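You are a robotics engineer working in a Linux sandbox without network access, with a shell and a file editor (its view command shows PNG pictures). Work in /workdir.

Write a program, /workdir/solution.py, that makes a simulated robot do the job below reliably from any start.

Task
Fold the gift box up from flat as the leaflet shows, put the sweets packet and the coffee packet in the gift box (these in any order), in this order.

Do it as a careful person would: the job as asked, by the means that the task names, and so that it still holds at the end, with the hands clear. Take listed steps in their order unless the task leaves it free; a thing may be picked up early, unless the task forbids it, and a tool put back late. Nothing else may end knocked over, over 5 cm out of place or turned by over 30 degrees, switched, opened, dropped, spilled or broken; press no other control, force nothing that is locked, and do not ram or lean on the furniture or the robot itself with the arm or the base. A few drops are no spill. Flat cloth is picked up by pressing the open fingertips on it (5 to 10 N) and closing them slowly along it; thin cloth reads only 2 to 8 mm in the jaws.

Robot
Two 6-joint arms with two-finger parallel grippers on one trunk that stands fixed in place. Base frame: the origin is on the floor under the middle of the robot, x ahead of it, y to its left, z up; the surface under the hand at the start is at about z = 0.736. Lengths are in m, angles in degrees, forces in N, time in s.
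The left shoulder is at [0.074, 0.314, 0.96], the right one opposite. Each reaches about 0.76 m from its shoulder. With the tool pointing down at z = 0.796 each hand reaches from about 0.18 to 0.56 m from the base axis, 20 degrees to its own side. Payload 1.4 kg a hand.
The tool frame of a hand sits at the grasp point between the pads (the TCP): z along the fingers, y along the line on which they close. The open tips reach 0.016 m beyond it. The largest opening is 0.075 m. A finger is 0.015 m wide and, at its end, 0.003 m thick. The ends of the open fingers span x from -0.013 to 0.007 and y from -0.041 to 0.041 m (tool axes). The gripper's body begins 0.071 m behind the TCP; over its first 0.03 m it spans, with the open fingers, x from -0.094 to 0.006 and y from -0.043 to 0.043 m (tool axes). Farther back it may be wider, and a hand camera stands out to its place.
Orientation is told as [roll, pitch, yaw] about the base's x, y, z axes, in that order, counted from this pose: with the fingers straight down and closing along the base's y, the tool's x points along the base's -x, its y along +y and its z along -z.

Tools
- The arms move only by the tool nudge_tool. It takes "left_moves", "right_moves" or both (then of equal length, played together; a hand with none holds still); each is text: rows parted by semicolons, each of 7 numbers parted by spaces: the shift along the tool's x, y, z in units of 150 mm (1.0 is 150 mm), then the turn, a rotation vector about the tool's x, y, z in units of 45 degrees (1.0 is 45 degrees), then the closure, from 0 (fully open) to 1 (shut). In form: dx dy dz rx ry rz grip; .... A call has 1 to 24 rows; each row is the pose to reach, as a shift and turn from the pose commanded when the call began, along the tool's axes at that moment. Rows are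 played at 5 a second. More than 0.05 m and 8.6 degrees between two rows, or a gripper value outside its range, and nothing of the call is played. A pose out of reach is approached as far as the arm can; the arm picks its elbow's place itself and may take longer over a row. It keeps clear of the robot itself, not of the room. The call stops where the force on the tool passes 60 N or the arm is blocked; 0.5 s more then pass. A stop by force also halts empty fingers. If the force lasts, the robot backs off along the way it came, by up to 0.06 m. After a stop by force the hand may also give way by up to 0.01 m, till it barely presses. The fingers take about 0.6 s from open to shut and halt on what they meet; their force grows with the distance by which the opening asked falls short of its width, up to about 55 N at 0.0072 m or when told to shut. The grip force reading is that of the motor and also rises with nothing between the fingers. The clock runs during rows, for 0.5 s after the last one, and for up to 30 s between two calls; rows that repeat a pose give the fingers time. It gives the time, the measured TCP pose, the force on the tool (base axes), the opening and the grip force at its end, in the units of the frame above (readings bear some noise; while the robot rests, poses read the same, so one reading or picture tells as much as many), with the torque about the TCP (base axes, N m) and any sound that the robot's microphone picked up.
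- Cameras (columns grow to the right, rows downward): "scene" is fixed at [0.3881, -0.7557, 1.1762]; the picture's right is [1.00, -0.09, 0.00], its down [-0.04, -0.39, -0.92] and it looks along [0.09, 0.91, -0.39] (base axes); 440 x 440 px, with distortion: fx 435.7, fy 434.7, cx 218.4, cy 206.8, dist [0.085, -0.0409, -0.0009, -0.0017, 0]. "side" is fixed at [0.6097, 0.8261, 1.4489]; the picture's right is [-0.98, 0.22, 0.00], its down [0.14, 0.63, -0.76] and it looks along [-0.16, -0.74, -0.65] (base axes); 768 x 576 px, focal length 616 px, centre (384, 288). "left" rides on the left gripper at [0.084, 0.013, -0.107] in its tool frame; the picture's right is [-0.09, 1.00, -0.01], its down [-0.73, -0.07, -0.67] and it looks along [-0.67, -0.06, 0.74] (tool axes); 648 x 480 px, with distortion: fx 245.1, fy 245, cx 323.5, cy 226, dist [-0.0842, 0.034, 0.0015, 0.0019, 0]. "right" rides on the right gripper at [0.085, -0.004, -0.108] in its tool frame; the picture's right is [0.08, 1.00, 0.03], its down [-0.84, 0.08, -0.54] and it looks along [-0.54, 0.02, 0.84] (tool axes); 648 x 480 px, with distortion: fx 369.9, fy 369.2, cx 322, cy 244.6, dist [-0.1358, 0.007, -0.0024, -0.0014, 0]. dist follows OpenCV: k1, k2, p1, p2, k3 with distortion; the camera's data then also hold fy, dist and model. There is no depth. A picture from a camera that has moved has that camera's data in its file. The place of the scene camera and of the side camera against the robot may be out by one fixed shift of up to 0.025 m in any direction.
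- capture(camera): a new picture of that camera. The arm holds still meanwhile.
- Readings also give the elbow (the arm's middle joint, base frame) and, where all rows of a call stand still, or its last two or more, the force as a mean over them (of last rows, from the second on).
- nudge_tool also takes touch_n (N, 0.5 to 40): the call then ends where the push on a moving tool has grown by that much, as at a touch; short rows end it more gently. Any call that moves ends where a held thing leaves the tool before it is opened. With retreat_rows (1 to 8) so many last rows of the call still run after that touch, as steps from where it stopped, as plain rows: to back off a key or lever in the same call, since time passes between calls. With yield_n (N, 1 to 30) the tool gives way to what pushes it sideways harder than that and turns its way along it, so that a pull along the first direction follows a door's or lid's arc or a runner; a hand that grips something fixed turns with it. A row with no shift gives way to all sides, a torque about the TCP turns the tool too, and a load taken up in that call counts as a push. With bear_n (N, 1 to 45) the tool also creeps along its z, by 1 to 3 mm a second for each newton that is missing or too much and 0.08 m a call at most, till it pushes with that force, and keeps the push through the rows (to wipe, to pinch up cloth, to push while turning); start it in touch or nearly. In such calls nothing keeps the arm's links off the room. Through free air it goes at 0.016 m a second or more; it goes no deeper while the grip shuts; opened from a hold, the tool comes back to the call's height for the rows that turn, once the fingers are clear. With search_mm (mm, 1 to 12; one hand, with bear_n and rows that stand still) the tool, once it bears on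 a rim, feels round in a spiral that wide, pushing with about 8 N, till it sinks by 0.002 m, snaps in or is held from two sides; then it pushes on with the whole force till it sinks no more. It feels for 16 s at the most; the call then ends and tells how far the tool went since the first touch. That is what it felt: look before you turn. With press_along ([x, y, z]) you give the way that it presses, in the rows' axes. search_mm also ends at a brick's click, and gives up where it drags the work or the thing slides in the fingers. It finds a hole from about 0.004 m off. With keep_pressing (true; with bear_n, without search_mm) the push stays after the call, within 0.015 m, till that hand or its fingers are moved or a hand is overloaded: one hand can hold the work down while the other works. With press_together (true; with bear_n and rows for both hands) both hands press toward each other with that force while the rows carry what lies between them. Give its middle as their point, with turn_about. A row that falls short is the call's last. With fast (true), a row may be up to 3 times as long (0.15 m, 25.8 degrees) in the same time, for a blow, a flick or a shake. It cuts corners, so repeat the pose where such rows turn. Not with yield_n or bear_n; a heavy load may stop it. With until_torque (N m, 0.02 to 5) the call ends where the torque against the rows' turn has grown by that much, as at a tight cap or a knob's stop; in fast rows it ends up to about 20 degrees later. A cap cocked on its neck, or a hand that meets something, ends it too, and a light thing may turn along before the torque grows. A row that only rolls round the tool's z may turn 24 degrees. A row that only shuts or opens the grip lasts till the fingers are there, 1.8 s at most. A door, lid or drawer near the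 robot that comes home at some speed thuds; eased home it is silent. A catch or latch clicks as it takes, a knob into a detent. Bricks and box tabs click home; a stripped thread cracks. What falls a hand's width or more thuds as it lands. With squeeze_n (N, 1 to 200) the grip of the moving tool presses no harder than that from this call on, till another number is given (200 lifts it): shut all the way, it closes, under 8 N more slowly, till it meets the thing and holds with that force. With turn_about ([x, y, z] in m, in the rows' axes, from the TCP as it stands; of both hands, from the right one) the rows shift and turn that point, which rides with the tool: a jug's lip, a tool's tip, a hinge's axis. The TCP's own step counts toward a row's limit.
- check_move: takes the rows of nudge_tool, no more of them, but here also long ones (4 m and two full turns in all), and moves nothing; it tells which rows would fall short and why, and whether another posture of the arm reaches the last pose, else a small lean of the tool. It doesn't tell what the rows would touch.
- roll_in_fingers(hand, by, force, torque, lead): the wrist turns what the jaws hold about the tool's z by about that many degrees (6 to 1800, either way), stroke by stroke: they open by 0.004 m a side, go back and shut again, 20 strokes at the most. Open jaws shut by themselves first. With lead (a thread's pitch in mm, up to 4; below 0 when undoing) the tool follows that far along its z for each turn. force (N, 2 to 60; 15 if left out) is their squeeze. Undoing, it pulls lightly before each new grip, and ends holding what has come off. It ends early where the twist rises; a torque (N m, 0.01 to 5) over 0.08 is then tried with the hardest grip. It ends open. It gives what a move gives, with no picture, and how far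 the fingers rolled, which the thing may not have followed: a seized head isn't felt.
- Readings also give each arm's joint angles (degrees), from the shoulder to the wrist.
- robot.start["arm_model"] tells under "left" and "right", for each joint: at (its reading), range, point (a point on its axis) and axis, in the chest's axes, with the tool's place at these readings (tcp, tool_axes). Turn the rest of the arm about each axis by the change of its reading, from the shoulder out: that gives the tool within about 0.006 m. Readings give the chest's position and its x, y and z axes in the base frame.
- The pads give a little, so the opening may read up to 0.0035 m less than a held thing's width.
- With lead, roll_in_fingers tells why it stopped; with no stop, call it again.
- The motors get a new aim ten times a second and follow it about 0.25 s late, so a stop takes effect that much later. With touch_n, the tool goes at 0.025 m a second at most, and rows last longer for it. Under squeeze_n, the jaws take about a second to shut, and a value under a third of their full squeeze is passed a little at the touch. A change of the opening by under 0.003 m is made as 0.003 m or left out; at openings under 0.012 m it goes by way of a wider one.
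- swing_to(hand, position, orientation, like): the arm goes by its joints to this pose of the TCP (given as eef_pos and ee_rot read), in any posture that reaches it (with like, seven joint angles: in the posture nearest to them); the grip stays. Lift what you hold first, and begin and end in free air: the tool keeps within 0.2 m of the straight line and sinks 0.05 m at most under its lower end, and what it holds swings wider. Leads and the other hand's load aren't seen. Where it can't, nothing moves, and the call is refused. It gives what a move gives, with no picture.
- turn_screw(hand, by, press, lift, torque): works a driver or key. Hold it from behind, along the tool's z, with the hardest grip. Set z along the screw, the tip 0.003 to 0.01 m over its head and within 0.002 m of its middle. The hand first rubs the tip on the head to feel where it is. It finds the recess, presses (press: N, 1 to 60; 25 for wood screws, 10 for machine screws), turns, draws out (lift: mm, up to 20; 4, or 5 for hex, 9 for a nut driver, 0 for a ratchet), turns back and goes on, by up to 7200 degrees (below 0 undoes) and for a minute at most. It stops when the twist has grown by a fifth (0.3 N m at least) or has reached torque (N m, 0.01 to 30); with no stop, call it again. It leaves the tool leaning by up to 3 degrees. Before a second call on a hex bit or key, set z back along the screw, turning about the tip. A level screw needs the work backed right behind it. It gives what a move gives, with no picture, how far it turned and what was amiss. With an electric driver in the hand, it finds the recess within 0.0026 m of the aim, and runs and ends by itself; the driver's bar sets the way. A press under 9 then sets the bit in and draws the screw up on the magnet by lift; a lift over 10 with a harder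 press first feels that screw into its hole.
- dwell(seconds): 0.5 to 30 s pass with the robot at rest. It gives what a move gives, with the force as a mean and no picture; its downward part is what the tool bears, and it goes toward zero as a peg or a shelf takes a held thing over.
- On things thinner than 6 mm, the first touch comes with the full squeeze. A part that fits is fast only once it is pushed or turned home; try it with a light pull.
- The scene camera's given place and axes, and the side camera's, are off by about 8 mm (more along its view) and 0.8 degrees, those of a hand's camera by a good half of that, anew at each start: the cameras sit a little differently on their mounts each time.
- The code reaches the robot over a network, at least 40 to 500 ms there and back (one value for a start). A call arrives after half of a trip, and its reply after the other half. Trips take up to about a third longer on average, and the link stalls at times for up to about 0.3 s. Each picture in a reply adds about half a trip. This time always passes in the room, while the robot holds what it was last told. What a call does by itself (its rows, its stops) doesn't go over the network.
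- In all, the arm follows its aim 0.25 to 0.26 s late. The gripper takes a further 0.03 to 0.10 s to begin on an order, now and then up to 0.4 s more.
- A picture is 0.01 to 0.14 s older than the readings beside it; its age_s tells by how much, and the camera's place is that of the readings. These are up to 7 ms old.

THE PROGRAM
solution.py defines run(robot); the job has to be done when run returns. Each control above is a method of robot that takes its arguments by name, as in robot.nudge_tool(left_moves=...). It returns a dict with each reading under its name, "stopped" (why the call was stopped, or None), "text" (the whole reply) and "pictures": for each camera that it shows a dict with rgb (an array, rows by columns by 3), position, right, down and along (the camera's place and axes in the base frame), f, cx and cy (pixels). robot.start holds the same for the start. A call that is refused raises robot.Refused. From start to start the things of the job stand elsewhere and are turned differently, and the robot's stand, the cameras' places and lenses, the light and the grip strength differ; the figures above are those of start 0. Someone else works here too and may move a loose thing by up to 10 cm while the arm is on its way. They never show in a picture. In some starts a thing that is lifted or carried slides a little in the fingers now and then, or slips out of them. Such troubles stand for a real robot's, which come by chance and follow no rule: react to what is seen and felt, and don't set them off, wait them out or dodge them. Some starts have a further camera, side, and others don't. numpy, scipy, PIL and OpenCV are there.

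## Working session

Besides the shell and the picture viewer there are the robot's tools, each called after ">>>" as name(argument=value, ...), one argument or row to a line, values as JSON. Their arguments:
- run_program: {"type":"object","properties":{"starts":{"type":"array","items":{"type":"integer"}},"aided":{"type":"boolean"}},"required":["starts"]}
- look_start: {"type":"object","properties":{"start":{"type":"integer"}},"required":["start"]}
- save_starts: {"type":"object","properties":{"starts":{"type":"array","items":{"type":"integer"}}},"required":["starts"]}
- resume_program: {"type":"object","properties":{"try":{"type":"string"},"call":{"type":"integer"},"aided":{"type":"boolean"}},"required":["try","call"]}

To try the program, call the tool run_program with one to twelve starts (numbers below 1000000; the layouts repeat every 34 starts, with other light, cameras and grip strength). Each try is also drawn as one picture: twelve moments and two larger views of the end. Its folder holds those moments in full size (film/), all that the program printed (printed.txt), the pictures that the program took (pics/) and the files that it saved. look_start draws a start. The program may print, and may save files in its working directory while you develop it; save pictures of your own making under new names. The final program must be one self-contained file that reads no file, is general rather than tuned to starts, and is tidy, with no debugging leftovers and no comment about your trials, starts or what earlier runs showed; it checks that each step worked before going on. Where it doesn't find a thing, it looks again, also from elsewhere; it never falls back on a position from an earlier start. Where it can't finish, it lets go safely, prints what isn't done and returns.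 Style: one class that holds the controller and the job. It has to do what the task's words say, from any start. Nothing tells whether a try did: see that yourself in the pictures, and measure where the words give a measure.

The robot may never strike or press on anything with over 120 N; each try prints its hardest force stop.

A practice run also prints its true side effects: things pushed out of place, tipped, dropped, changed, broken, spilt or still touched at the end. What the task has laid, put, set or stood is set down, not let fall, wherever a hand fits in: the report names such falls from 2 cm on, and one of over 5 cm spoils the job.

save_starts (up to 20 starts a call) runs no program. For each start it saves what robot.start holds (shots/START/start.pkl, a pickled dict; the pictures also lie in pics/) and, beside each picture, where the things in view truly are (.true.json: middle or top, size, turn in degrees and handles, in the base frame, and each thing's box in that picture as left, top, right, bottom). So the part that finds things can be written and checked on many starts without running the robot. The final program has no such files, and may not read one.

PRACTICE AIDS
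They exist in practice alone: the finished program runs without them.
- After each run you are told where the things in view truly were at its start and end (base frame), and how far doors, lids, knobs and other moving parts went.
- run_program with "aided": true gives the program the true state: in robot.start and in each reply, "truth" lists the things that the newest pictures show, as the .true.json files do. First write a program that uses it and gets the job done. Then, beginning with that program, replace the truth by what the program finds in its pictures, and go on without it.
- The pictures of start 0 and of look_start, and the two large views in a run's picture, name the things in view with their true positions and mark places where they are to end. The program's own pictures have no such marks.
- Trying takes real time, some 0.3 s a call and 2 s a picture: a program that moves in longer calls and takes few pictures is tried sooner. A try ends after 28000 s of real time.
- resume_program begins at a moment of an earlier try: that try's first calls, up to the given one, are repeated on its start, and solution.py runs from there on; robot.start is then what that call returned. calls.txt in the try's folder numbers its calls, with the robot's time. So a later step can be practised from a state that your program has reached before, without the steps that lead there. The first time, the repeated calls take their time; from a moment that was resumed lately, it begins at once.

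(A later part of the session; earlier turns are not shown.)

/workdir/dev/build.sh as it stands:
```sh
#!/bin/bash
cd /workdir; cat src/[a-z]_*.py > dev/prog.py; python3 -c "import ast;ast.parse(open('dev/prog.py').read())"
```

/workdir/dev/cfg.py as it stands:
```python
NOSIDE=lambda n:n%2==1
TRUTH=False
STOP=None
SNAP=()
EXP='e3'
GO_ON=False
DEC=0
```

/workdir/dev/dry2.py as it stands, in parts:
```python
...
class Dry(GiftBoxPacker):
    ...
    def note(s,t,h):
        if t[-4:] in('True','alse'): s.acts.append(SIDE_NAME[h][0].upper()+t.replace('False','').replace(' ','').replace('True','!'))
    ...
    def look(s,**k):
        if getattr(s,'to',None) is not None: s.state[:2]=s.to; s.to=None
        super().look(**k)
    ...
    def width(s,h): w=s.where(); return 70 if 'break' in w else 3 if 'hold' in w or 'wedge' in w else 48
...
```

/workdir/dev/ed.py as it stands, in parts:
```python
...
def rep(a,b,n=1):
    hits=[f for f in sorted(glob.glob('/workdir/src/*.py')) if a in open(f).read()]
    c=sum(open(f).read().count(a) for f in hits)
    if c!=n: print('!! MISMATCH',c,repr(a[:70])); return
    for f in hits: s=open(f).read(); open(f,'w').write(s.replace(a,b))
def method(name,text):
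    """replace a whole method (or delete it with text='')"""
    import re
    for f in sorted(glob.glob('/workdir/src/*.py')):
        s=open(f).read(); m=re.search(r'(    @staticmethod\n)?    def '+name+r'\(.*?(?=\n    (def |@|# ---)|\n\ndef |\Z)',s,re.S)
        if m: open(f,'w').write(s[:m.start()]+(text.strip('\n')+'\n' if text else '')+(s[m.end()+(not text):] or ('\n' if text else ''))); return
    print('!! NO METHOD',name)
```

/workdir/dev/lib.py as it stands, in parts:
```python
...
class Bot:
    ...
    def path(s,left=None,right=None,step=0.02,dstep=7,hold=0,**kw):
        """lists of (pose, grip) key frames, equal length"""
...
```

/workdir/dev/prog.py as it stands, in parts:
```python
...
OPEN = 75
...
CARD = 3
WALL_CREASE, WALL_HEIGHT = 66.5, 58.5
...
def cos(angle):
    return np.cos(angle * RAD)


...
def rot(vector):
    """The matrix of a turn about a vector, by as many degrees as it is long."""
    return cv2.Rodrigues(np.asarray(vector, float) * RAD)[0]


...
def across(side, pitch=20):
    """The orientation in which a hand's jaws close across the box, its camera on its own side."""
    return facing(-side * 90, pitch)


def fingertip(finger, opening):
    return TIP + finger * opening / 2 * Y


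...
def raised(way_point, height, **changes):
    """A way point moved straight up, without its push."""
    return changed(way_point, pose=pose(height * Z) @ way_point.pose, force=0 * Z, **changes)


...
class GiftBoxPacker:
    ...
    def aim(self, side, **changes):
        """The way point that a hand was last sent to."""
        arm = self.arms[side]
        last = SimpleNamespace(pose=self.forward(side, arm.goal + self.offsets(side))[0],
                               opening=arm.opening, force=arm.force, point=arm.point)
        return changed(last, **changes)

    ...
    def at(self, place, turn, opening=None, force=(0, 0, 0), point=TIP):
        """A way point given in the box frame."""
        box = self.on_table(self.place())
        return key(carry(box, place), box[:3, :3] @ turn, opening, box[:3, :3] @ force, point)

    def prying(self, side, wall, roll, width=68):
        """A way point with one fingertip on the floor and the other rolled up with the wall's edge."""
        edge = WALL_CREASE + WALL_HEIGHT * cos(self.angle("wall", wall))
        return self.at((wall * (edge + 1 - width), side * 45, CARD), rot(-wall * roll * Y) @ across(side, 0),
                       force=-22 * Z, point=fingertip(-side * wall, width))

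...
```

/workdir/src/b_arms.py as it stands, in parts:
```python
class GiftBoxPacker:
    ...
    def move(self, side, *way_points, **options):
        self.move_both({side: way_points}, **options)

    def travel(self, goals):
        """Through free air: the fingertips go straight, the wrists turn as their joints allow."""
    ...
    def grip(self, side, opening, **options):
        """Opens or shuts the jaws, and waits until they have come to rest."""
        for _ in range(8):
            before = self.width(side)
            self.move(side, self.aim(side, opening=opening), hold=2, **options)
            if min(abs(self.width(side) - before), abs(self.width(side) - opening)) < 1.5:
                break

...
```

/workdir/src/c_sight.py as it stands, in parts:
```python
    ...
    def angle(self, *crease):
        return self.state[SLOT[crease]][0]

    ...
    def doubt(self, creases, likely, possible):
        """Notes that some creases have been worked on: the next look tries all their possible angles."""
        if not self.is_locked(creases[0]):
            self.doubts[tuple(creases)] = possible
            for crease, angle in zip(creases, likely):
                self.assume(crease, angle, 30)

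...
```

```bash
cd /workdir && cat src/e_fold.py src/f_job.py
```

```text
    # ---------------------------------------------------------------- the long walls

    def at(self, place, turn, opening=None, force=(0, 0, 0), point=TIP):
        """A way point given in the box frame."""
        box = self.on_table(self.place())
        return key(carry(box, place), box[:3, :3] @ turn, opening, box[:3, :3] @ force, point)

    def prying(self, side, wall, roll, width=68):
        """A way point with one fingertip on the floor and the other rolled up with the wall's edge."""
        edge = WALL_CREASE + WALL_HEIGHT * cos(self.angle("wall", wall))
        return self.at((wall * (edge + 1 - width), side * 45, CARD), rot(-wall * roll * Y) @ across(side, 0),
                       force=-22 * Z, point=fingertip(-side * wall, width))

    def break_crease(self, side, wall):
        """Lifts a flat wall a little: one finger pins the floor, the other grips the edge and rolls up."""
        edge = WALL_CREASE + WALL_HEIGHT * cos(self.angle("wall", wall))
        landing = rot(wall * 2.5 * Y) @ across(side, 0)
        over = self.at((wall * (edge + 6), side * 45, 10), landing, OPEN, point=fingertip(side * wall, OPEN))
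        self.travel({side: raised(over, 60)})
        self.move(side, over, step=10, free=True)
        self.move(side, self.at((wall * (edge + 6 - OPEN / 2), side * 45, CARD / 2), landing, force=-28 * Z),
                  step=6, force_step=6)
        self.move(side, self.aim(side, opening=45), hold=5, squeeze_n=12)
        self.note("sq", side)
        if self.width(side) < 60:
            raise RuntimeError("the finger has missed the wall's edge")
        rolls = [self.prying(side, wall, roll, self.width(side)) for roll in np.linspace(0, 28, 10)]
        self.doubt([("wall", wall)], [15], range(0, 60, 2))
        self.move(side, *rolls, hold=15)
        self.note("roll", side)
        self.move(side, rolls[3], turn_step=5)
        self.grip(side, OPEN)
        self.look()

    @staticmethod
    def wall_span(angle, depth):
        """The opening at which the jaws just hold a wall; below 82 degrees it lies slantwise in them."""
        slant = np.maximum(0, 82 - angle)
        return CARD / cos(slant) + depth * tan(slant)

    def astride(self, side, wall, angle, depth=26, slack=(0, 0), lowest=None, press=0):
        """A way point with the jaws round a wall's edge: shut, or with slack outside and inside it."""
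        lean = rot(wall * (90 - max(angle, 82)) * Y)
        turn = lean @ across(side)
        width = min(OPEN, self.wall_span(angle, depth) + sum(slack))
        edge = (wall * WALL_CREASE, side * 60, CARD / 2) + rot(wall * (90 - angle) * Y) @ (wall * CARD / 2, 0, WALL_HEIGHT)
        place = edge + lean @ (wall * (slack[0] - width / 2), 0, -depth)
        if lowest is not None:
            place += lean[:, 2] * (lowest - place[2] + np.abs(turn[2, :2]) @ (6, width / 2 + 3.3)) / lean[2, 2]
        return self.at(place, turn, width if any(slack) else 0, -press * Z)

    def wedge_up(self, side, wall):
        """Shuts the jaws on a slanting wall, which sets it upright, and creases it beyond that."""
        angle = self.angle("wall", wall)
        depth = min(30, WALL_HEIGHT * sin(angle) - 2)
        around = self.astride(side, wall, angle, depth, (7, 17), lowest=1)
        self.travel({side: raised(around, 70)})
        self.doubt([("wall", wall)], [60], range(0, 110, 3))
        self.move(side, raised(around, 9), step=12, free=True)
        self.move(side, around, self.astride(side, wall, angle, depth, (-4, 28), lowest=1), step=5, hold=2)
        self.note("down", side)
        self.state[SLOT["box"]] -= 3 * wall * rot(self.place()[2] * Z) @ X
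        self.move(side, self.astride(side, wall, angle, depth, lowest=1), hold=4, squeeze_n=30)
        self.note("sq", side)
        angles = np.arange(angle, 82, 0.25)
        rows = np.cumsum(np.maximum(-np.gradient(self.wall_span(angles, depth)) / 2, 0.25 / 4))
        self.move(side, *(self.astride(side, wall, passed, depth)
                          for passed in np.interp(np.arange(1, rows[-1] + 1), rows, angles)), hold=2)
        self.note("up", side)
        self.move(side, *(self.astride(side, wall, passed, depth, press=5) for passed in np.linspace(82, 114, 7)),
                  hold=14, squeeze_n=60)
        self.note("114", side)
        if not 1 < self.width(side) < 8:
            raise RuntimeError("the wall has slipped out of the jaws")
        self.move(side, *(self.astride(side, wall, passed, depth) for passed in np.linspace(110, 88, 5)))
        for_other_wall = self.station(side * self.sideways(), 105 if wall == FAR else 70)
        self.draw_box(side, wall, self.station() if self.stands(-wall) else for_other_wall, depth)
        self.note("drawn", side)
        self.grip(side, 40)
        self.look()

    def draw_box(self, side, wall, goal, depth=26):
        """Draws the box to a place by the wall in the jaws; it is turned near the robot."""
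        start = self.place()
        turning = abs(sin(start[2]))
        midway = goal[0] - 30 * turning, goal[1] + (side * 100 - goal[1]) * turning, start[2]
        path = []
        for self.state[SLOT["box"]] in np.linspace(midway, goal, 2 + int(abs(start[2]) / 8)):
            path.append(self.astride(side, wall, 88, depth))
        self.move(side, *path, step=15)

    def stands(self, wall):
        return self.angle("wall", wall) > 42

    def turn_frame_round(self):
        """The blank is the same from both ends, so its frame may be taken either way round."""
        self.state[SLOT["box"][2]] -= np.copysign(180, self.place()[2])
        for wall, angle in [(wall, self.angle("wall", -wall)) for wall in WALLS]:
            self.assume(("wall", wall), angle, 1)

    def strain(self, side, wall):
        """How awkward it is for a hand to raise a wall where the blank lies now."""
        ends = [self.prying(side, wall, roll) for roll in (-6, 32)]
        ends += [self.astride(side, wall, angle, 14) for angle in (15, 118)]
        if self.stands(wall) or not self.reaches(side, *ends):
            return np.inf
        spot = ends[0].pose[:2, 3]
        stretch = abs(length(spot - self.arms[side].points[0, :2]) - 380)
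        too_near = max(0, max(290, self.table_edge + 10 + 0.18 * abs(spot[1])) - spot[0])
        return stretch + 4 * too_near + 1.5 * abs(self.place()[2]) - 200 * (self.angle("wall", wall) > 6)

    def raise_wall(self):
        """Takes the handiest of the long walls a step further."""
        options = []
        for turned in (True, False):
            self.turn_frame_round()
            options += [(self.strain(side, wall), turned, side, wall) for side, wall in product(SIDES, WALLS)]
        strain, turned, side, wall = min(options)
        if np.isinf(strain):
            self.pull_blank_nearer()
            return
        if turned:
            self.turn_frame_round()
        self.note(f"{WALL_NAME[wall]} {strain:.0f} {turned}", side)
        self.stand_aside(-side)
        if self.angle("wall", wall) < 10:
            self.break_crease(side, wall)
        else:
            self.wedge_up(side, wall)

    def hold(self, side, wall, y=0):
        """Has one hand hold the box down at its station by a wall, which it keeps upright."""
        if self.holder != (side, wall):
            self.release()
            angle = self.angle("wall", wall)
            around = self.astride(side, wall, angle, slack=(14, 18))
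            self.travel({side: raised(around, 55)})
            self.doubt([("wall", wall)], [88], range(30, 120, 3))
            self.move(side, around, free=True)
            self.move(side, self.astride(side, wall, angle), hold=4, squeeze_n=50)
            self.move(side, *(self.astride(side, wall, passed) for passed in np.linspace(angle, 88, 8)))
            self.note("pinched", side)
            self.holder = side, wall
        elif length(self.place() - self.station(y)) < 15 and self.width(side) > 1:
            return
        if not 1 < self.width(side) < 8:
            raise RuntimeError("the wall is not in the jaws")
        self.draw_box(side, wall, self.station(y))
        self.move(side, self.astride(side, wall, 88, press=8), hold=1)
        self.look()

    def release(self):
        if self.holder:
            self.hold(*self.holder)
            (side, wall), self.holder = self.holder, None
            self.doubt([("wall", wall)], [80], range(30, 120, 3))
            self.move(side, self.aim(side, opening=38, force=0 * Z), hold=2)
            self.look()

    def push_wall_over(self, wall):
        """Folds a wall far inward, so that it springs back no farther than upright."""
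        self.hold(RIGHT, -wall)

        def behind(angle, push=0, clear=0):
            x, z = (WALL_HEIGHT * cos(angle) + 7, 40) if angle < 90 else \
                (42 * cos(angle) + 5 * sin(angle), 42 * sin(angle) - CARD / 2 * cos(angle))
            force = push * np.clip((angle - 70) / 50, 0, 1) * np.array([-wall * sin(angle), 0, cos(angle)])
            return self.at((wall * (WALL_CREASE + x + clear), 50, CARD / 2 + z), across(LEFT), 0, force)

        start = self.angle("wall", wall)
        self.travel({LEFT: raised(behind(start, clear=12), 50)})
        self.doubt([("wall", wall)], [82], range(30, 120, 3))
        self.move(LEFT, behind(start, clear=12), free=True)
        self.move(LEFT, *(behind(angle, 4) for angle in np.linspace(start, 162, 14)), hold=20)
        self.note("over", LEFT)
        self.move(LEFT, *(behind(angle, 1) for angle in np.linspace(148, 80, 6)), behind(80, clear=8))
        self.look()

    # ---------------------------------------------------------------- the ears and the ends

    def fold_ear(self, wall, side):
        """Pushes an ear far round, so that it springs back to stand across the box's end."""
        self.hold(-side, wall)
        lean = rot(wall * (90 - max(75, self.angle("wall", wall))) * Y)

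        def behind(angle):
            offset = lean @ rot(side * wall * angle * Z) @ (wall * (5 + 8 * abs(sin(angle))), side * 40, 38)
            return self.at((wall * WALL_CREASE, side * EAR_CREASE, CARD / 2) + offset, across(side, 22), 0)

        start = self.angle("ear", wall, side) - 25
        self.travel({side: raised(behind(start), 50)})
        self.doubt([("ear", wall, side)], [88], range(-12, 130, 3))
        self.move(side, behind(start), free=True)
        self.move(side, *(behind(angle) for angle in np.linspace(start, 155, 18)), hold=18)
        self.note("ear", side)
        self.move(side, *(behind(angle) for angle in range(145, 55, -15)))
        self.look()

    def at_end(self, side, out, height, lean, opening=0, force=(0, 0), finger=1):
        """A way point for the outer (1) or inner (-1) fingertip, the hand leaning out over the end."""
        return self.at((20, side * out, height), rot(-side * lean * X) @ facing(0), opening,
                       (0, side * force[0], force[1]), fingertip(side * finger, opening))

    def doubt_end(self, side):
        shapes = (0, 0), (20, 25), (55, 10), (55, 35), (50, 60)
        self.doubt([(part, side) for part in ("outer", "top", "inner")], (90, 75, 103),
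                   [(outer, *shape) for outer in range(0, 71, 5) for shape in shapes] + [(85, 75, 103), (90, 75, 103)])

    def raise_end(self, side):
        """Tips the box to get a finger under its end flap, and pushes the outer wall upright."""
        held = self.aim(-side)
        self.travel({side: self.at_end(side, 280, 90, 55)})
        self.move_both({-side: [raised(held, 35)], side: [self.at_end(side, 255, 12, 55)]}, free=True)
        self.note("lift", side)
        self.move(side, self.at_end(side, 215, 6, 55), step=12)
        self.move_both({-side: [changed(held, force=-12 * Z)], side: [self.at_end(side, 205, 28, 55)]}, step=8)
        self.note("set", side)
        self.move(side, self.at_end(side, 175, 42, 55), self.at_end(side, 140, 38, 55),
                  self.at_end(side, END_CREASE, 42, 55, force=(-3, 0)), step=8, hold=15)
        self.note("upright", side)

    def rolling(self, side, bend):
        """A way point with one finger on the inner wall, bent over so far, and one backing the outer wall."""
        out = END_CREASE - END_TOP * sin(bend / 2) - 38 * sin(bend) + CARD * cos(bend)
        height = CARD / 2 + END_HEIGHT + END_TOP * cos(bend / 2) + 38 * cos(bend) + CARD * sin(bend)
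        lean = np.interp(bend, (0, 90, 130), (45, 25, 0))
        return self.at_end(side, out, height, lean, (117 - out) / cos(lean),
                           (-2.5 * cos(bend), -2.5 * sin(bend)), finger=-1)

    def roll_end_over(self, side):
        """Stands the outer wall up and rolls the inner wall over the ears, also if it was bent before."""
        bent = self.angle("outer", side) > 30 and self.angle("top", side) + self.angle("inner", side) > 65
        self.doubt_end(side)
        if bent:
            self.travel({side: self.at_end(side, 185, 100, 45, 60)})
            self.move(side, self.at_end(side, 180, 22, 45, 60), free=True)
            self.move(side, self.at_end(side, 140, 28, 45, 60), self.at_end(side, 112, 40, 40, 60, (-2, 0)), step=10)
        else:
            self.raise_end(side)
            self.move(side, self.at_end(side, 118, 60, 50), self.at_end(side, 120, 95, 45), step=10)
        self.move(side, *(self.rolling(side, bend) for bend in np.arange(90 * bent, 136, 3.75)), hold=4)
        self.note("rolled", side)
        self.move(side, self.at_end(side, 115, 24, 0, 40), step=4)

    def seat_tabs(self, side):
        """Narrows the jaws bit by bit to just the double wall; squeezed, its tabs could not drop in."""
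        self.move(side, self.at_end(side, 114, 12, 0, 35, (0, -3)), step=4, hold=8)
        self.note("deep", side)
        for opening in np.linspace(32, 13.4, 7):
            self.move(side, self.at_end(side, 113, 12, 0, opening, (0, -3)), hold=1)
        for gap in (10.3, 9.7, 10.9, 9.1):
            for opening, hold in ((gap, 14), (gap + 3.2, 3)):
                self.move(side, self.at_end(side, 113, 12, 0, opening, (0, -3)), hold=hold)
                self.note(f"gap{opening:.1f}", side)
            if self.clicks:
                break
        self.move(side, self.at_end(side, 120, 14, 0, 28), step=2, hold=2)

    def press_end_home(self, side):
        """Presses on the inner edge of a rolled end's top, which drives its tabs right in."""
        top = self.at((0, side * (END_CREASE - 9), END_HEIGHT + 4), across(side, 15 if self.holder else 2), 50)
        self.withdraw({side: raised(top, 25)})
        self.move(side, raised(top, 8), free=True)
        self.move(side, top, changed(top, force=-20 * Z), force_step=3, hold=4)
        self.note("press", side)
        self.move(side, top, force_step=6)

    def fold_end(self, side):
        self.hold(-side, FAR, -side * 50)
        self.clicks = 0
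        if self.angle("outer", side) < 75:
            self.roll_end_over(side)
        else:
            self.press_end_home(side)
            self.withdraw({side: self.at_end(side, 122, 85, 0, 35)})
            self.doubt_end(side)
            self.move(side, self.at_end(side, 120, 30, 0, 35), step=8)
        self.seat_tabs(side)
        if self.clicks:
            self.note_locked(side)
        self.look()

    # ---------------------------------------------------------------- the job

    def let_go(self):
        """Opens both hands and takes them up and apart, whatever they were doing."""
        if self.holder:
            self.doubt([("wall", self.holder[1])], [80], range(30, 120, 3))
        self.holder = self.carried = None
        paths = {}
        for side in SIDES:
            tool = self.tool(side)
            tip, opening = carry(tool, TIP), min(OPEN, self.width(side) + 24)
            outward, missing = side * Y * (side * tip[1] < 250), max(0, self.table() + 70 - tip[2])
            shifts = [0] * 4 + [12 * outward + missing * Z, 50 * outward + (missing + 20) * Z]
            paths[side] = [key(tip + shift, tool[:3, :3], opening) for shift in shifts]
        for ways in (paths, *({side: paths[side][-1:]} for side in SIDES * 2)):
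            try:
                self.move_both(ways, squeeze_n=200)
            except RuntimeError as trouble:
                print(f"While letting go: {trouble}")
        for side in SIDES:
            self.synchronise(side)

    def achieve(self, goal, done, action, tries=4):
        """Repeats an action until its goal is seen to be reached."""
        for _ in range(tries):
            if done():
                return
            try:
                action()
            except RuntimeError as trouble:
                print(f"Setback with {goal}: {trouble}")
                self.let_go()
                self.look()
                for name in PACKETS:
                    self.find_packet(name)
        if not done():
            raise RuntimeError(f"{goal} did not succeed")

    def prepare(self):
        self.calibrate()
        for name in PACKETS:
            self.find_packet(name)
        self.feel_table_edge()

    def make_room(self):
        for name in PACKETS:
            self.achieve(f"putting the {name} aside", lambda: not self.in_the_way(name), lambda: self.put_aside(name))
        self.look()

    def raise_walls(self):
        self.achieve("raising the long walls", lambda: all(map(self.stands, WALLS)), self.raise_wall, 14)
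        self.achieve("creasing the near wall", lambda: self.angle("wall", NEAR) > 76, lambda: self.push_wall_over(NEAR))

    def fold_ears(self):
        for wall, side in ((FAR, LEFT), (NEAR, LEFT), (NEAR, RIGHT), (FAR, RIGHT)):
            self.achieve(f"folding the {WALL_NAME[wall]} {SIDE_NAME[side]} ear",
                         lambda: self.angle("ear", wall, side) > 72, lambda: self.fold_ear(wall, side))

    def fold_ends(self):
        for side in (RIGHT, LEFT):
            self.achieve(f"locking the {SIDE_NAME[side]} end", lambda: side in self.locked,
                         lambda: self.fold_end(side), 6)
        self.release()
        for side in SIDES:
            self.press_end_home(side)
            self.stand_aside(side)
        self.look()

    def pack_packets(self):
        for name in PACKETS:
            self.achieve(f"packing the {name}", lambda: self.in_box(name), lambda: self.pack(name))
        self.look()

    def work(self):
        steps = [self.prepare, self.make_room, self.raise_walls, self.fold_ears, self.fold_ends, self.pack_packets]
        try:
            while steps:
                steps[0]()
                steps.pop(0)
            print("The box is folded and both packets are in it.")
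        except RuntimeError as trouble:
            self.let_go()
            print(f"Stopped: {trouble}. Not done: " + ", ".join(step.__name__.replace("_", " ") for step in steps))


def run(robot):
    GiftBoxPacker(robot).work()
```

```bash
cd /workdir && cat dev/devrun.py dev/exp.py dev/sum.py dev/ed.py dev/res.py; cat solution.py
```

```text
"""logging / resuming subclass"""
import sys,os,pickle,copy,time,glob,importlib,traceback,builtins
sys.path.insert(0,'/workdir/dev')
import prog
from prog import *
import cfg
I=lambda v:str(np.round(v).astype(int).tolist()).replace(' ','')
ORDER=[('wall',-1),('wall',1)]+[c for s in SIDES for c in(('ear',-1,s),('ear',1,s),('outer',s),('top',s),('inner',s))]
def fmt(a):
    g=lambda i,j:','.join('-' if a.get(c) is None else f'{a[c]:.{cfg.DEC if c[0] in ("outer","top","inner") and a[c]>30 else 0}f}' for c in ORDER[i:j]).replace('-0','0')
    return f"W[{g(0,2)}] L[{g(2,4)}|{g(4,7)}] R[{g(7,9)}|{g(9,12)}]".replace('|0,0,0','').replace(' L[0,0]','').replace(' R[0,0]','')
class Spy:
    def __init__(s,robot,dev): s._r=robot; s._d=dev; s.start=robot.start; s.Refused=robot.Refused
    def __getattr__(s,n):
        def f(**k):
            r=getattr(s._r,n)(**k); s._d.heard(r); return r
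        return f
class Dev(GiftBoxPacker):
    def __init__(s,robot):
        s.f=open('log.txt','a'); s.th={}; s.names={}; s.fresh=set(); s.stage=0; s.nlook=0; s.t0=time.time(); s.states=[]
        prog.print=lambda *a:s.log('PRINT',*a)
        if robot.start['time']>0.05:
            S=pickle.load(open('/workdir/tmp/state.pkl','rb')); s.carried=None; s.__dict__.update(S); s.robot=Spy(robot,s); s.views=[]; s.log('resumed',S['reading']['time'],robot.start['time'])
        else:
            super().__init__(Spy(robot,s))
        n=int(os.getcwd().rsplit('start',1)[1]) if 'start' in os.getcwd() else 0
        if cfg.NOSIDE(n): s.fixed_cameras=['scene']
        s.log('cams',s.fixed_cameras); s.heard(robot.start)
    def log(s,*a): print(*a,file=s.f); s.f.flush()
    def heard(s,r):
        if 'truth' in r:
            s.fresh={t['name'] for t in r['truth']}; s.th.update({t['name']:t for t in r['truth']})
        for l in r['text'].split('\n'):
            if not l.startswith(('left_','right_','chest','time','left joints','right joints','taken','stops so far')): s.log('   !!',l[:200])
    def true_place(s):
        t=s.th['gift box']; y0=s.place()[2]; y=t['yaw']-90; a,c='gift box left outer wall','gift box right outer wall'
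        if a in s.fresh and c in s.fresh:
            d=np.array(s.th[a]['pivot'])-s.th[c]['pivot']; y=np.degrees(np.arctan2(d[1],d[0]))-90
        return np.array([t['centre'][0]*1e3,t['centre'][1]*1e3,(y-y0+90)%180-90+y0])
    def true_angles(s):
        B=inverse(s.on_table(s.true_place())); o={}
        for n,t in s.th.items():
            if 'now' not in t: continue
            if n in s.fresh:
                x,y=(int(v) for v in np.sign(carry(B,np.array(t['pivot'])*1e3)[:2]))
                s.names[n]=('ear',x,y) if 'ear' in n else ('outer',y) if 'outer' in n else ('top',y) if 'top' in n else ('inner',y) if 'inner' in n else ('wall',x)
            if n in s.names: o[s.names[n]]=t['now']
        return o
    def note(s,tag,side):
        s.keep(tag,False); o=f"  {len(s.states)-1}[{tag}] {s.reading['time']:.0f}s "; B=s.on_table(s.place())
        if 'gift box' in s.th: o+=f"m{I(s.true_place()+s.err-s.place())}"+(f" tilt{s.th['gift box']['tilt']}" if s.th['gift box']['tilt'] else '')+' '+fmt(s.true_angles())
        s.log(o+f" |{SIDE_NAME[side][0]} {I(carry(inverse(B)@s.tool(side),s.arms[side].point))} lag{I(s.lag(side))} F{I(s.read(side,'force'))} w{s.width(side):.0f}")
        if tag in cfg.SNAP: s.robot.capture(camera=s.fixed_cameras[-1])
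    def view(s,name,picture):
        v=super().view(name,picture); v.pic={**picture,'rgb':cv2.imencode('.png',picture['rgb'])[1]}
        v.arm=copy.deepcopy(s.arms.get(name)); return v
    def snapshot(s):
        d={k:v for k,v in vars(s).items() if k not in('robot','f','views','states','t0')}; d['reading']={k:v for k,v in s.reading.items() if k!='pictures'}; return copy.deepcopy(d)
    def record(s,kind,views,args,snap):
        s.nlook+=1; pickle.dump(dict(kind=kind,snap=snap,args=args,pics=[(v.name,v.pic,v.arm) for v in views]),open(f'look{s.nlook:03d}.pkl','wb'))
    def locate_box(s,*a,**k):
        s.record('box',s.views,(a,k),s.snapshot()); q=super().locate_box(*a,**k); o=f"look{s.nlook} {s.reading['time']:.0f}s q{q:.2f} {I(s.place())} {fmt({c:s.angle(*c) for c in ORDER})}"
        if 'gift box' in s.th:
            s.err=s.place()-s.true_place(); T=s.true_angles(); o+=f" err{I(s.err)} z{s.table()-s.th['gift box']['foot_top_z'][0]*1e3:.0f}"
            if max([abs(s.angle(*c)-v) for c,v in T.items()]+[0])>4: o+=' TRUE '+fmt(T)
            if cfg.TRUTH:
                for c,v in T.items(): s.state[SLOT[c]]=v
                q=1
        s.log(o); return q
    def perr(s,name):
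        t=s.th.get(name+' packet')
        if not t: return ''
        d=s.packets[name]-[t['centre'][0]*1e3,t['centre'][1]*1e3,t['yaw']]; d[2]=(d[2]+90)%180-90; return f'err{I(d)}'+(f" tilt{t['tilt']}" if t['tilt'] else '')
    def locate_packet(s,name,views,*a):
        s.record('packet',views,(name,a),s.snapshot()); o=super().locate_packet(name,views,*a); s.scores=getattr(s,'scores',[])[-1:]+[round(o[1]/len(views),2)]; return o
    def find_packet(s,name): super().find_packet(name); s.log(f'find{s.nlook}',name,I(s.packets[name]),s.scores,s.perr(name))
    def look_under_hand(s,name,side):
        o=super().look_under_hand(name,side); s.log(f'under{s.nlook}',name,I(s.packets[name]),s.scores[-1],s.perr(name)); return o
    def feel_table_edge(s): super().feel_table_edge(); s.log('edge',round(s.table_edge),'offsets',*[s.offsets(h).round(1) for h in SIDES],*[I(s.state[SLOT['mount',h]][:3]) for h in SIDES])
    def keep(s,goal,say=True):
        f=open('states.pkl','ab'); pickle.dump(s.snapshot(),f); f.close(); s.states.append(goal)
        if say: s.log(f'== {len(s.states)-1} {goal}')
    def achieve(s,goal,done,action,*a):
        def act(): s.keep(goal); action()
        return super().achieve(goal,done,act,*a)
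    def work(s):
        names=['prepare','make_room','raise_walls','fold_ears','fold_ends','pack_packets']
        try:
            if cfg.EXP:
                import exp; getattr(exp,cfg.EXP)(s)
                if not cfg.GO_ON: return
            while s.stage<len(names):
                getattr(s,names[s.stage])(); s.stage+=1
                if names[s.stage-1]==cfg.STOP: s.keep('end'); break
            s.log('DONE')
        except RuntimeError as e: s.log('GAVE UP',e); s.let_go()
        except Exception: s.log(traceback.format_exc()[-900:])
        s.log(f"time {s.reading['time']:.0f} real {time.time()-s.t0:.0f} cpu {time.process_time():.0f}")
from prog import *
def trial(s,side,wall,P=40,sq=12,pitch=0,tilt=2.0,gap=3,wait=4,yaw=0,w0=75,rolls=(6,13,20),ts=3):
    edge = WALL_CREASE + WALL_HEIGHT; R=lambda t:rot(wall*t*Y)@rot(yaw*Z)@across(side,pitch); cx=-6*np.sign(pitch)*X*-1
    o=[f'P{P} sq{sq} pitch{pitch} tilt{tilt} yaw{yaw}:']
    def st(t):
        T=inverse(s.on_table(s.place()))@s.tool(side); w=s.width(side)
        o.append(f"{t} a{s.true_angles()['wall',wall]:.0f} t{-wall*np.arcsin(T[0,2])/RAD:.1f} w{w:.0f} g{s.read(side,'grasp_force'):.0f} F{s.read(side,'force')[2]:.0f};")
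    over = s.at((wall * (edge + gap), side * 45, 10), R(tilt), w0, point=fingertip(side * wall, w0)+cx)
    s.withdraw({side: raised(over, 40)}); s.move(side, over, step=10, free=True)
    s.move(side, s.at((wall * (edge + gap - w0 / 2), side * 45, CARD / 2), R(tilt), force=-P * Z,point=TIP+cx), step=6, force_step=6)
    s.move(side, s.aim(side, opening=45), hold=wait, squeeze_n=sq); st('sq'); w=s.width(side)
    k=lambda r:s.at((wall*(edge+1-w),side*45,CARD),R(-r),force=-P*Z,point=fingertip(-side*wall,w)+cx)
    for r in rolls:
        s.move(side,k(r),turn_step=ts); st(f'r{r}')
        if s.width(side)<50: break
    s.move(side,k(4)); s.grip(side,OPEN); s.log(*o)
    s.state[:3]=s.true_place()+s.err
def e3(s):
    side,wall=RIGHT,NEAR; s.stand_aside(LEFT)
    for kw in (dict(P=26,sq=6),dict(sq=7),dict(sq=12),dict(sq=20),dict(pitch=15),dict(pitch=-15)):
        try: trial(s,side,wall,**kw)
        except RuntimeError as e: s.log(kw,e); s.let_go()
"""sum.py RUN [start k0 k1]: brief summary of all logs of a run, or the lines between snapshots"""
import sys,glob,re
run=sys.argv[1]
if len(sys.argv)>2:
    L=open(f'/workdir/runs/{run}_start{sys.argv[2]}/log.txt').read().split('\n'); a,b=int(sys.argv[3]),int(sys.argv[4]); k=-1; last={}
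    for l in L:
        m=re.match(r'(?:== |  )(\d+)[ \[]',l)
        if m: k=int(m[1])
        if a<=k<=b and 'left the tool' not in l:
            if not l.startswith('look'):
                for t in 'WLR':
                    m=re.search(r' '+t+r'\[[^]]*\]',l)
                    if m:
                        if last.get(t)==m[0]: l=l.replace(m[0],'')
                        last[t]=m[0]
            print(re.sub(r' \d+s ',' ',l)[:210])
    sys.exit()
for d in sorted(glob.glob(f'/workdir/runs/{run}_*')):
    o=[]; qs=[]; last=None
    for l in open(d+'/log.txt'):
        l=l.strip()
        if l.startswith('=='):
            w=l.split(); g=w[2][:4]+''.join(x[0] for x in w[4:]); o.append(f'{w[1]}' if g==last else f'{g}:{w[1]}'); last=g
        elif l.startswith('look'): qs.append(float(re.search(r' q(\S+)',l)[1]))
        elif l.startswith('!!'):
            if 'left the tool' not in l: o.append('<'+re.sub(r'hand out of reach, approached as far as the arm can: rows? [\d, ]+|; the commanded pose.*','',l[3:])[:90]+'>')
        elif l.startswith('PRINT'): o.append('{'+l.split(':',1)[-1].strip()[:60]+'}')
        elif l.startswith('edge'): o.append(' '.join(l.split()[:2]))
        elif l.startswith(('GAVE','DONE','time','Traceback','File')) or 'Error' in l: o.append(l[:110])
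    c=[]
    for x in o:
        if not c or c[-1]!=x: c.append(x)
    print(d.split('start')[-1]+':',' '.join(c)[:1500],f'qmin {min(qs+[1]):.2f}')
import glob
def rep(a,b,n=1):
    hits=[f for f in sorted(glob.glob('/workdir/src/*.py')) if a in open(f).read()]
    c=sum(open(f).read().count(a) for f in hits)
    if c!=n: print('!! MISMATCH',c,repr(a[:70])); return
    for f in hits: s=open(f).read(); open(f,'w').write(s.replace(a,b))
def method(name,text):
    """replace a whole method (or delete it with text='')"""
    import re
    for f in sorted(glob.glob('/workdir/src/*.py')):
        s=open(f).read(); m=re.search(r'(    @staticmethod\n)?    def '+name+r'\(.*?(?=\n    (def |@|# ---)|\n\ndef |\Z)',s,re.S)
        if m: open(f,'w').write(s[:m.start()]+(text.strip('\n')+'\n' if text else '')+(s[m.end()+(not text):] or ('\n' if text else ''))); return
    print('!! NO METHOD',name)
"""res.py RUN K: prepare resuming from snapshot K"""
import sys,pickle; sys.path.insert(0,'/workdir/dev')
run,k=sys.argv[1],int(sys.argv[2]); f=open(f'/workdir/runs/{run}/states.pkl','rb'); S=pickle.load(f)
if isinstance(S,list): S=S[k][1]
else:
    for _ in range(k): S=pickle.load(f)
pickle.dump(S,open('/workdir/tmp/state.pkl','wb')); t=S['reading']['time']
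L=[l.split() for l in open(f'/workdir/runs/{run}/calls.txt') if l[0].isdigit()]
print('time',t,[l for l in L if abs(float(l[1])-t)<0.35 and 'capture' not in l])
import sys; sys.path.insert(0,'/workdir/dev')
from devrun import Dev
def run(robot):
    Dev(robot).work()
```

```bash
cd /workdir && cat runs/051_start19/log.txt | cut -c1-260; grep -h -E "\[(sq|roll)\]" runs/048_start*/log.txt | cut -c1-170 | head -30
```

```text
resumed 137.8 137.8
cams ['scene']
P26 sq6 pitch0 tilt2.0 yaw0: sq a-0 t1.8 w69 g4 F20; r6 a9 t-5.8 w69 g6 F25; r13 a0 t-12.9 w54 g0 F24; r20 a0 t-18.6 w44 g0 F24;
P40 sq7 pitch0 tilt2.0 yaw0: sq a-0 t1.4 w73 g9 F30; r6 a9 t-5.8 w73 g6 F34; r13 a0 t-12.7 w50 g0 F34; r20 a0 t-18.3 w44 g0 F32;
P40 sq12 pitch0 tilt2.0 yaw0: sq a-0 t1.5 w71 g9 F29; r6 a9 t-6.0 w71 g7 F36; r13 a0 t-12.4 w68 g0 F34; r20 a0 t-18.3 w47 g0 F34;
P40 sq20 pitch0 tilt2.0 yaw0: sq a0 t1.4 w72 g16 F30; r6 a9 t-5.9 w72 g16 F36; r13 a17 t-12.4 w71 g17 F37; r20 a26 t-19.6 w70 g15 F34;
P40 sq12 pitch15 tilt2.0 yaw0: sq a6 t1.3 w68 g5 F30; r6 a14 t-5.9 w64 g8 F37; r13 a22 t-12.7 w62 g12 F37; r20 a29 t-19.0 w62 g9 F36;
P40 sq12 pitch-15 tilt2.0 yaw0: sq a11 t1.6 w59 g9 F28; r6 a18 t-5.8 w56 g10 F32; r13 a25 t-12.4 w56 g9 F32; r20 a32 t-18.7 w55 g8 F32;
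  10[sq] 159s m[2,1,0] W[0,0] |l [94,45,-2] lag[0,0,4] F[-4,2,24] w60
  11[roll] 166s m[0,1,-1] W[0,30] |l [59,42,0] lag[5,5,4] F[3,1,20] w58
  15[sq] 186s m[1,2,-1] W[0,14] |l [109,58,11] lag[-5,0,-5] F[-5,-1,4] w29
  20[sq] 217s m[-1,1,-1] W[1,16] |l [106,57,10] lag[-2,2,-4] F[-6,0,5] w30
  26[sq] 251s m[-1,-1,0] W[0,62] |l [-95,44,-1] lag[1,1,2] F[-6,1,21] w64
  27[roll] 257s m[-5,-2,0] W[12,62] |l [-62,44,-4] lag[0,0,6] F[0,-2,17] w44
  31[sq] 277s m[12,-1,1] W[16,62] |l [-96,58,12] lag[-9,1,-6] F[4,1,-2] w27
  9[sq] 149s m[-2,1,0] W[0,0] |r [-98,-47,0] lag[4,-2,2] F[-5,-3,21] w59
  12[sq] 174s m[-2,1,0] W[0,0] |r [-99,-49,0] lag[6,-1,2] F[-5,-1,19] w58
  15[sq] 198s m[-2,1,0] W[0,0] |r [-95,-49,0] lag[3,2,2] F[-4,0,19] w64
  16[roll] 204s m[-2,2,0] W[0,0] |r [-55,-49,-3] lag[-1,7,6] F[-4,0,19] w44
  19[sq] 224s m[-2,1,0] W[0,0] |r [-98,-48,0] lag[5,-1,2] F[-2,0,21] w58
  22[sq] 248s m[-2,1,0] W[0,0] |r [-97,-47,0] lag[4,0,2] F[-2,-1,20] w61
  23[roll] 254s m[-2,1,0] W[0,0] |r [-61,-48,-2] lag[-1,5,5] F[-4,-1,19] w46
  26[sq] 273s m[-2,2,0] W[0,0] |r [-98,-49,0] lag[6,0,2] F[-6,-2,19] w59
  29[sq] 298s m[-1,2,0] W[0,0] |r [-98,-49,0] lag[6,0,1] F[-2,0,21] w60
  32[sq] 322s m[-2,1,0] W[0,0] |r [-98,-48,0] lag[6,-1,1] F[-2,0,16] w58
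  35[sq] 346s m[-1,1,0] W[0,0] |r [-97,-48,0] lag[5,-1,1] F[-4,-2,20] w60
  36[roll] 352s m[-1,1,0] W[0,0] |r [-64,-49,-2] lag[2,4,4] F[0,1,20] w46
  39[sq] 372s m[-2,2,0] W[0,0] |r [-98,-48,0] lag[5,-1,1] F[-3,0,18] w59
  42[sq] 396s m[-1,1,0] W[0,0] |r [-98,-49,0] lag[6,0,2] F[-3,-2,21] w60
  43[roll] 402s m[-1,1,0] W[0,0] |r [-64,-49,-2] lag[1,5,5] F[-4,0,19] w45
  46[sq] 421s m[-2,2,0] W[0,0] |r [-97,-47,0] lag[3,-1,1] F[-4,-1,19] w61
  47[roll] 428s m[-2,2,0] W[1,0] |r [-61,-47,-1] lag[-1,5,4] F[-4,0,18] w46
  50[sq] 447s m[-2,1,0] W[1,0] |r [-100,-47,0] lag[6,-3,1] F[-5,-3,22] w57
  53[sq] 471s m[-2,1,0] W[1,0] |r [-95,-49,0] lag[4,2,1] F[-2,1,20] w64
  54[roll] 478s m[-2,1,0] W[0,0] |r [-57,-49,-2] lag[0,7,5] F[-4,-1,19] w46
  5[sq] 84s m[0,2,0] W[0,0] |r [-96,-47,0] lag[2,-3,2] F[0,0,22] w65
  6[roll] 91s m[0,2,0] W[33,0] |r [-60,-44,2] lag[-1,1,2] F[2,3,19] w62
  10[sq] 116s m[1,-4,0] W[20,0] |r [-107,-56,13] lag[-4,-3,-7] F[-1,-2,5] w28
```

```bash
cd /workdir && cat > tmp/e.py <<'EOF'
import sys; sys.path.insert(0,'dev')
from ed import *
rep("force=-22 * Z, point=fingertip(-side * wall, width))","force=-38 * Z, point=fingertip(-side * wall, width))")
method("break_crease",'''
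    def break_crease(self, side, wall):
        """Lifts a flat wall a little: one finger pins the floor, the other grips the edge and rolls up."""
        beyond = WALL_CREASE + WALL_HEIGHT * cos(self.angle("wall", wall)) + 4
        landing = rot(wall * 2 * Y) @ across(side, 0)
        over = self.at((wall * beyond, side * 45, 10), landing, OPEN, point=fingertip(side * wall, OPEN))
        self.travel({side: raised(over, 60)})
        self.doubt([("wall", wall)], [12], range(0, 60, 2))
        self.move(side, over, step=10, free=True)
        self.move(side, self.at((wall * (beyond - OPEN / 2), side * 45, CARD / 2), landing, force=-38 * Z),
                  step=6, force_step=6)
        self.move(side, self.aim(side, opening=45), hold=4, squeeze_n=20)
        self.note("sq", side)
        if self.width(side) < 54:
            raise RuntimeError("the finger has missed the wall's edge")
        rolls = [self.prying(side, wall, roll, self.width(side)) for roll in np.linspace(0, 29, 10)]
        self.move(side, *rolls, hold=15)
        self.note("roll", side)
        self.move(side, rolls[3], turn_step=5)
        self.grip(side, OPEN)
        self.look()
''')
EOF
python3 tmp/e.py; sed -i "s/^EXP=.*/EXP=None/" dev/cfg.py; dev/build.sh; timeout 500 python3 dev/dry2.py full 19:370 31 2>&1 | tail -20 | cut -c1-250
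```

```text
19:370 E 351 rows 2721 calls 346 pics 127 put put pull Rnear52 Rnear-148 Rfar99 Rfar-102 cre fol fol fol fol loc loc loc loc pac pac
      camlow make_room/put_aside/pick_up/pull_nearer/drag 51
      The box is folded and both packets are in it.  0
31 E 231 rows 2528 calls 313 pics 125 put pull Rnear220! Rnear19 Rfar90 Rfar-111 cre fol fol fol fol loc loc loc loc pac pac
      The box is folded and both packets are in it.  0
```

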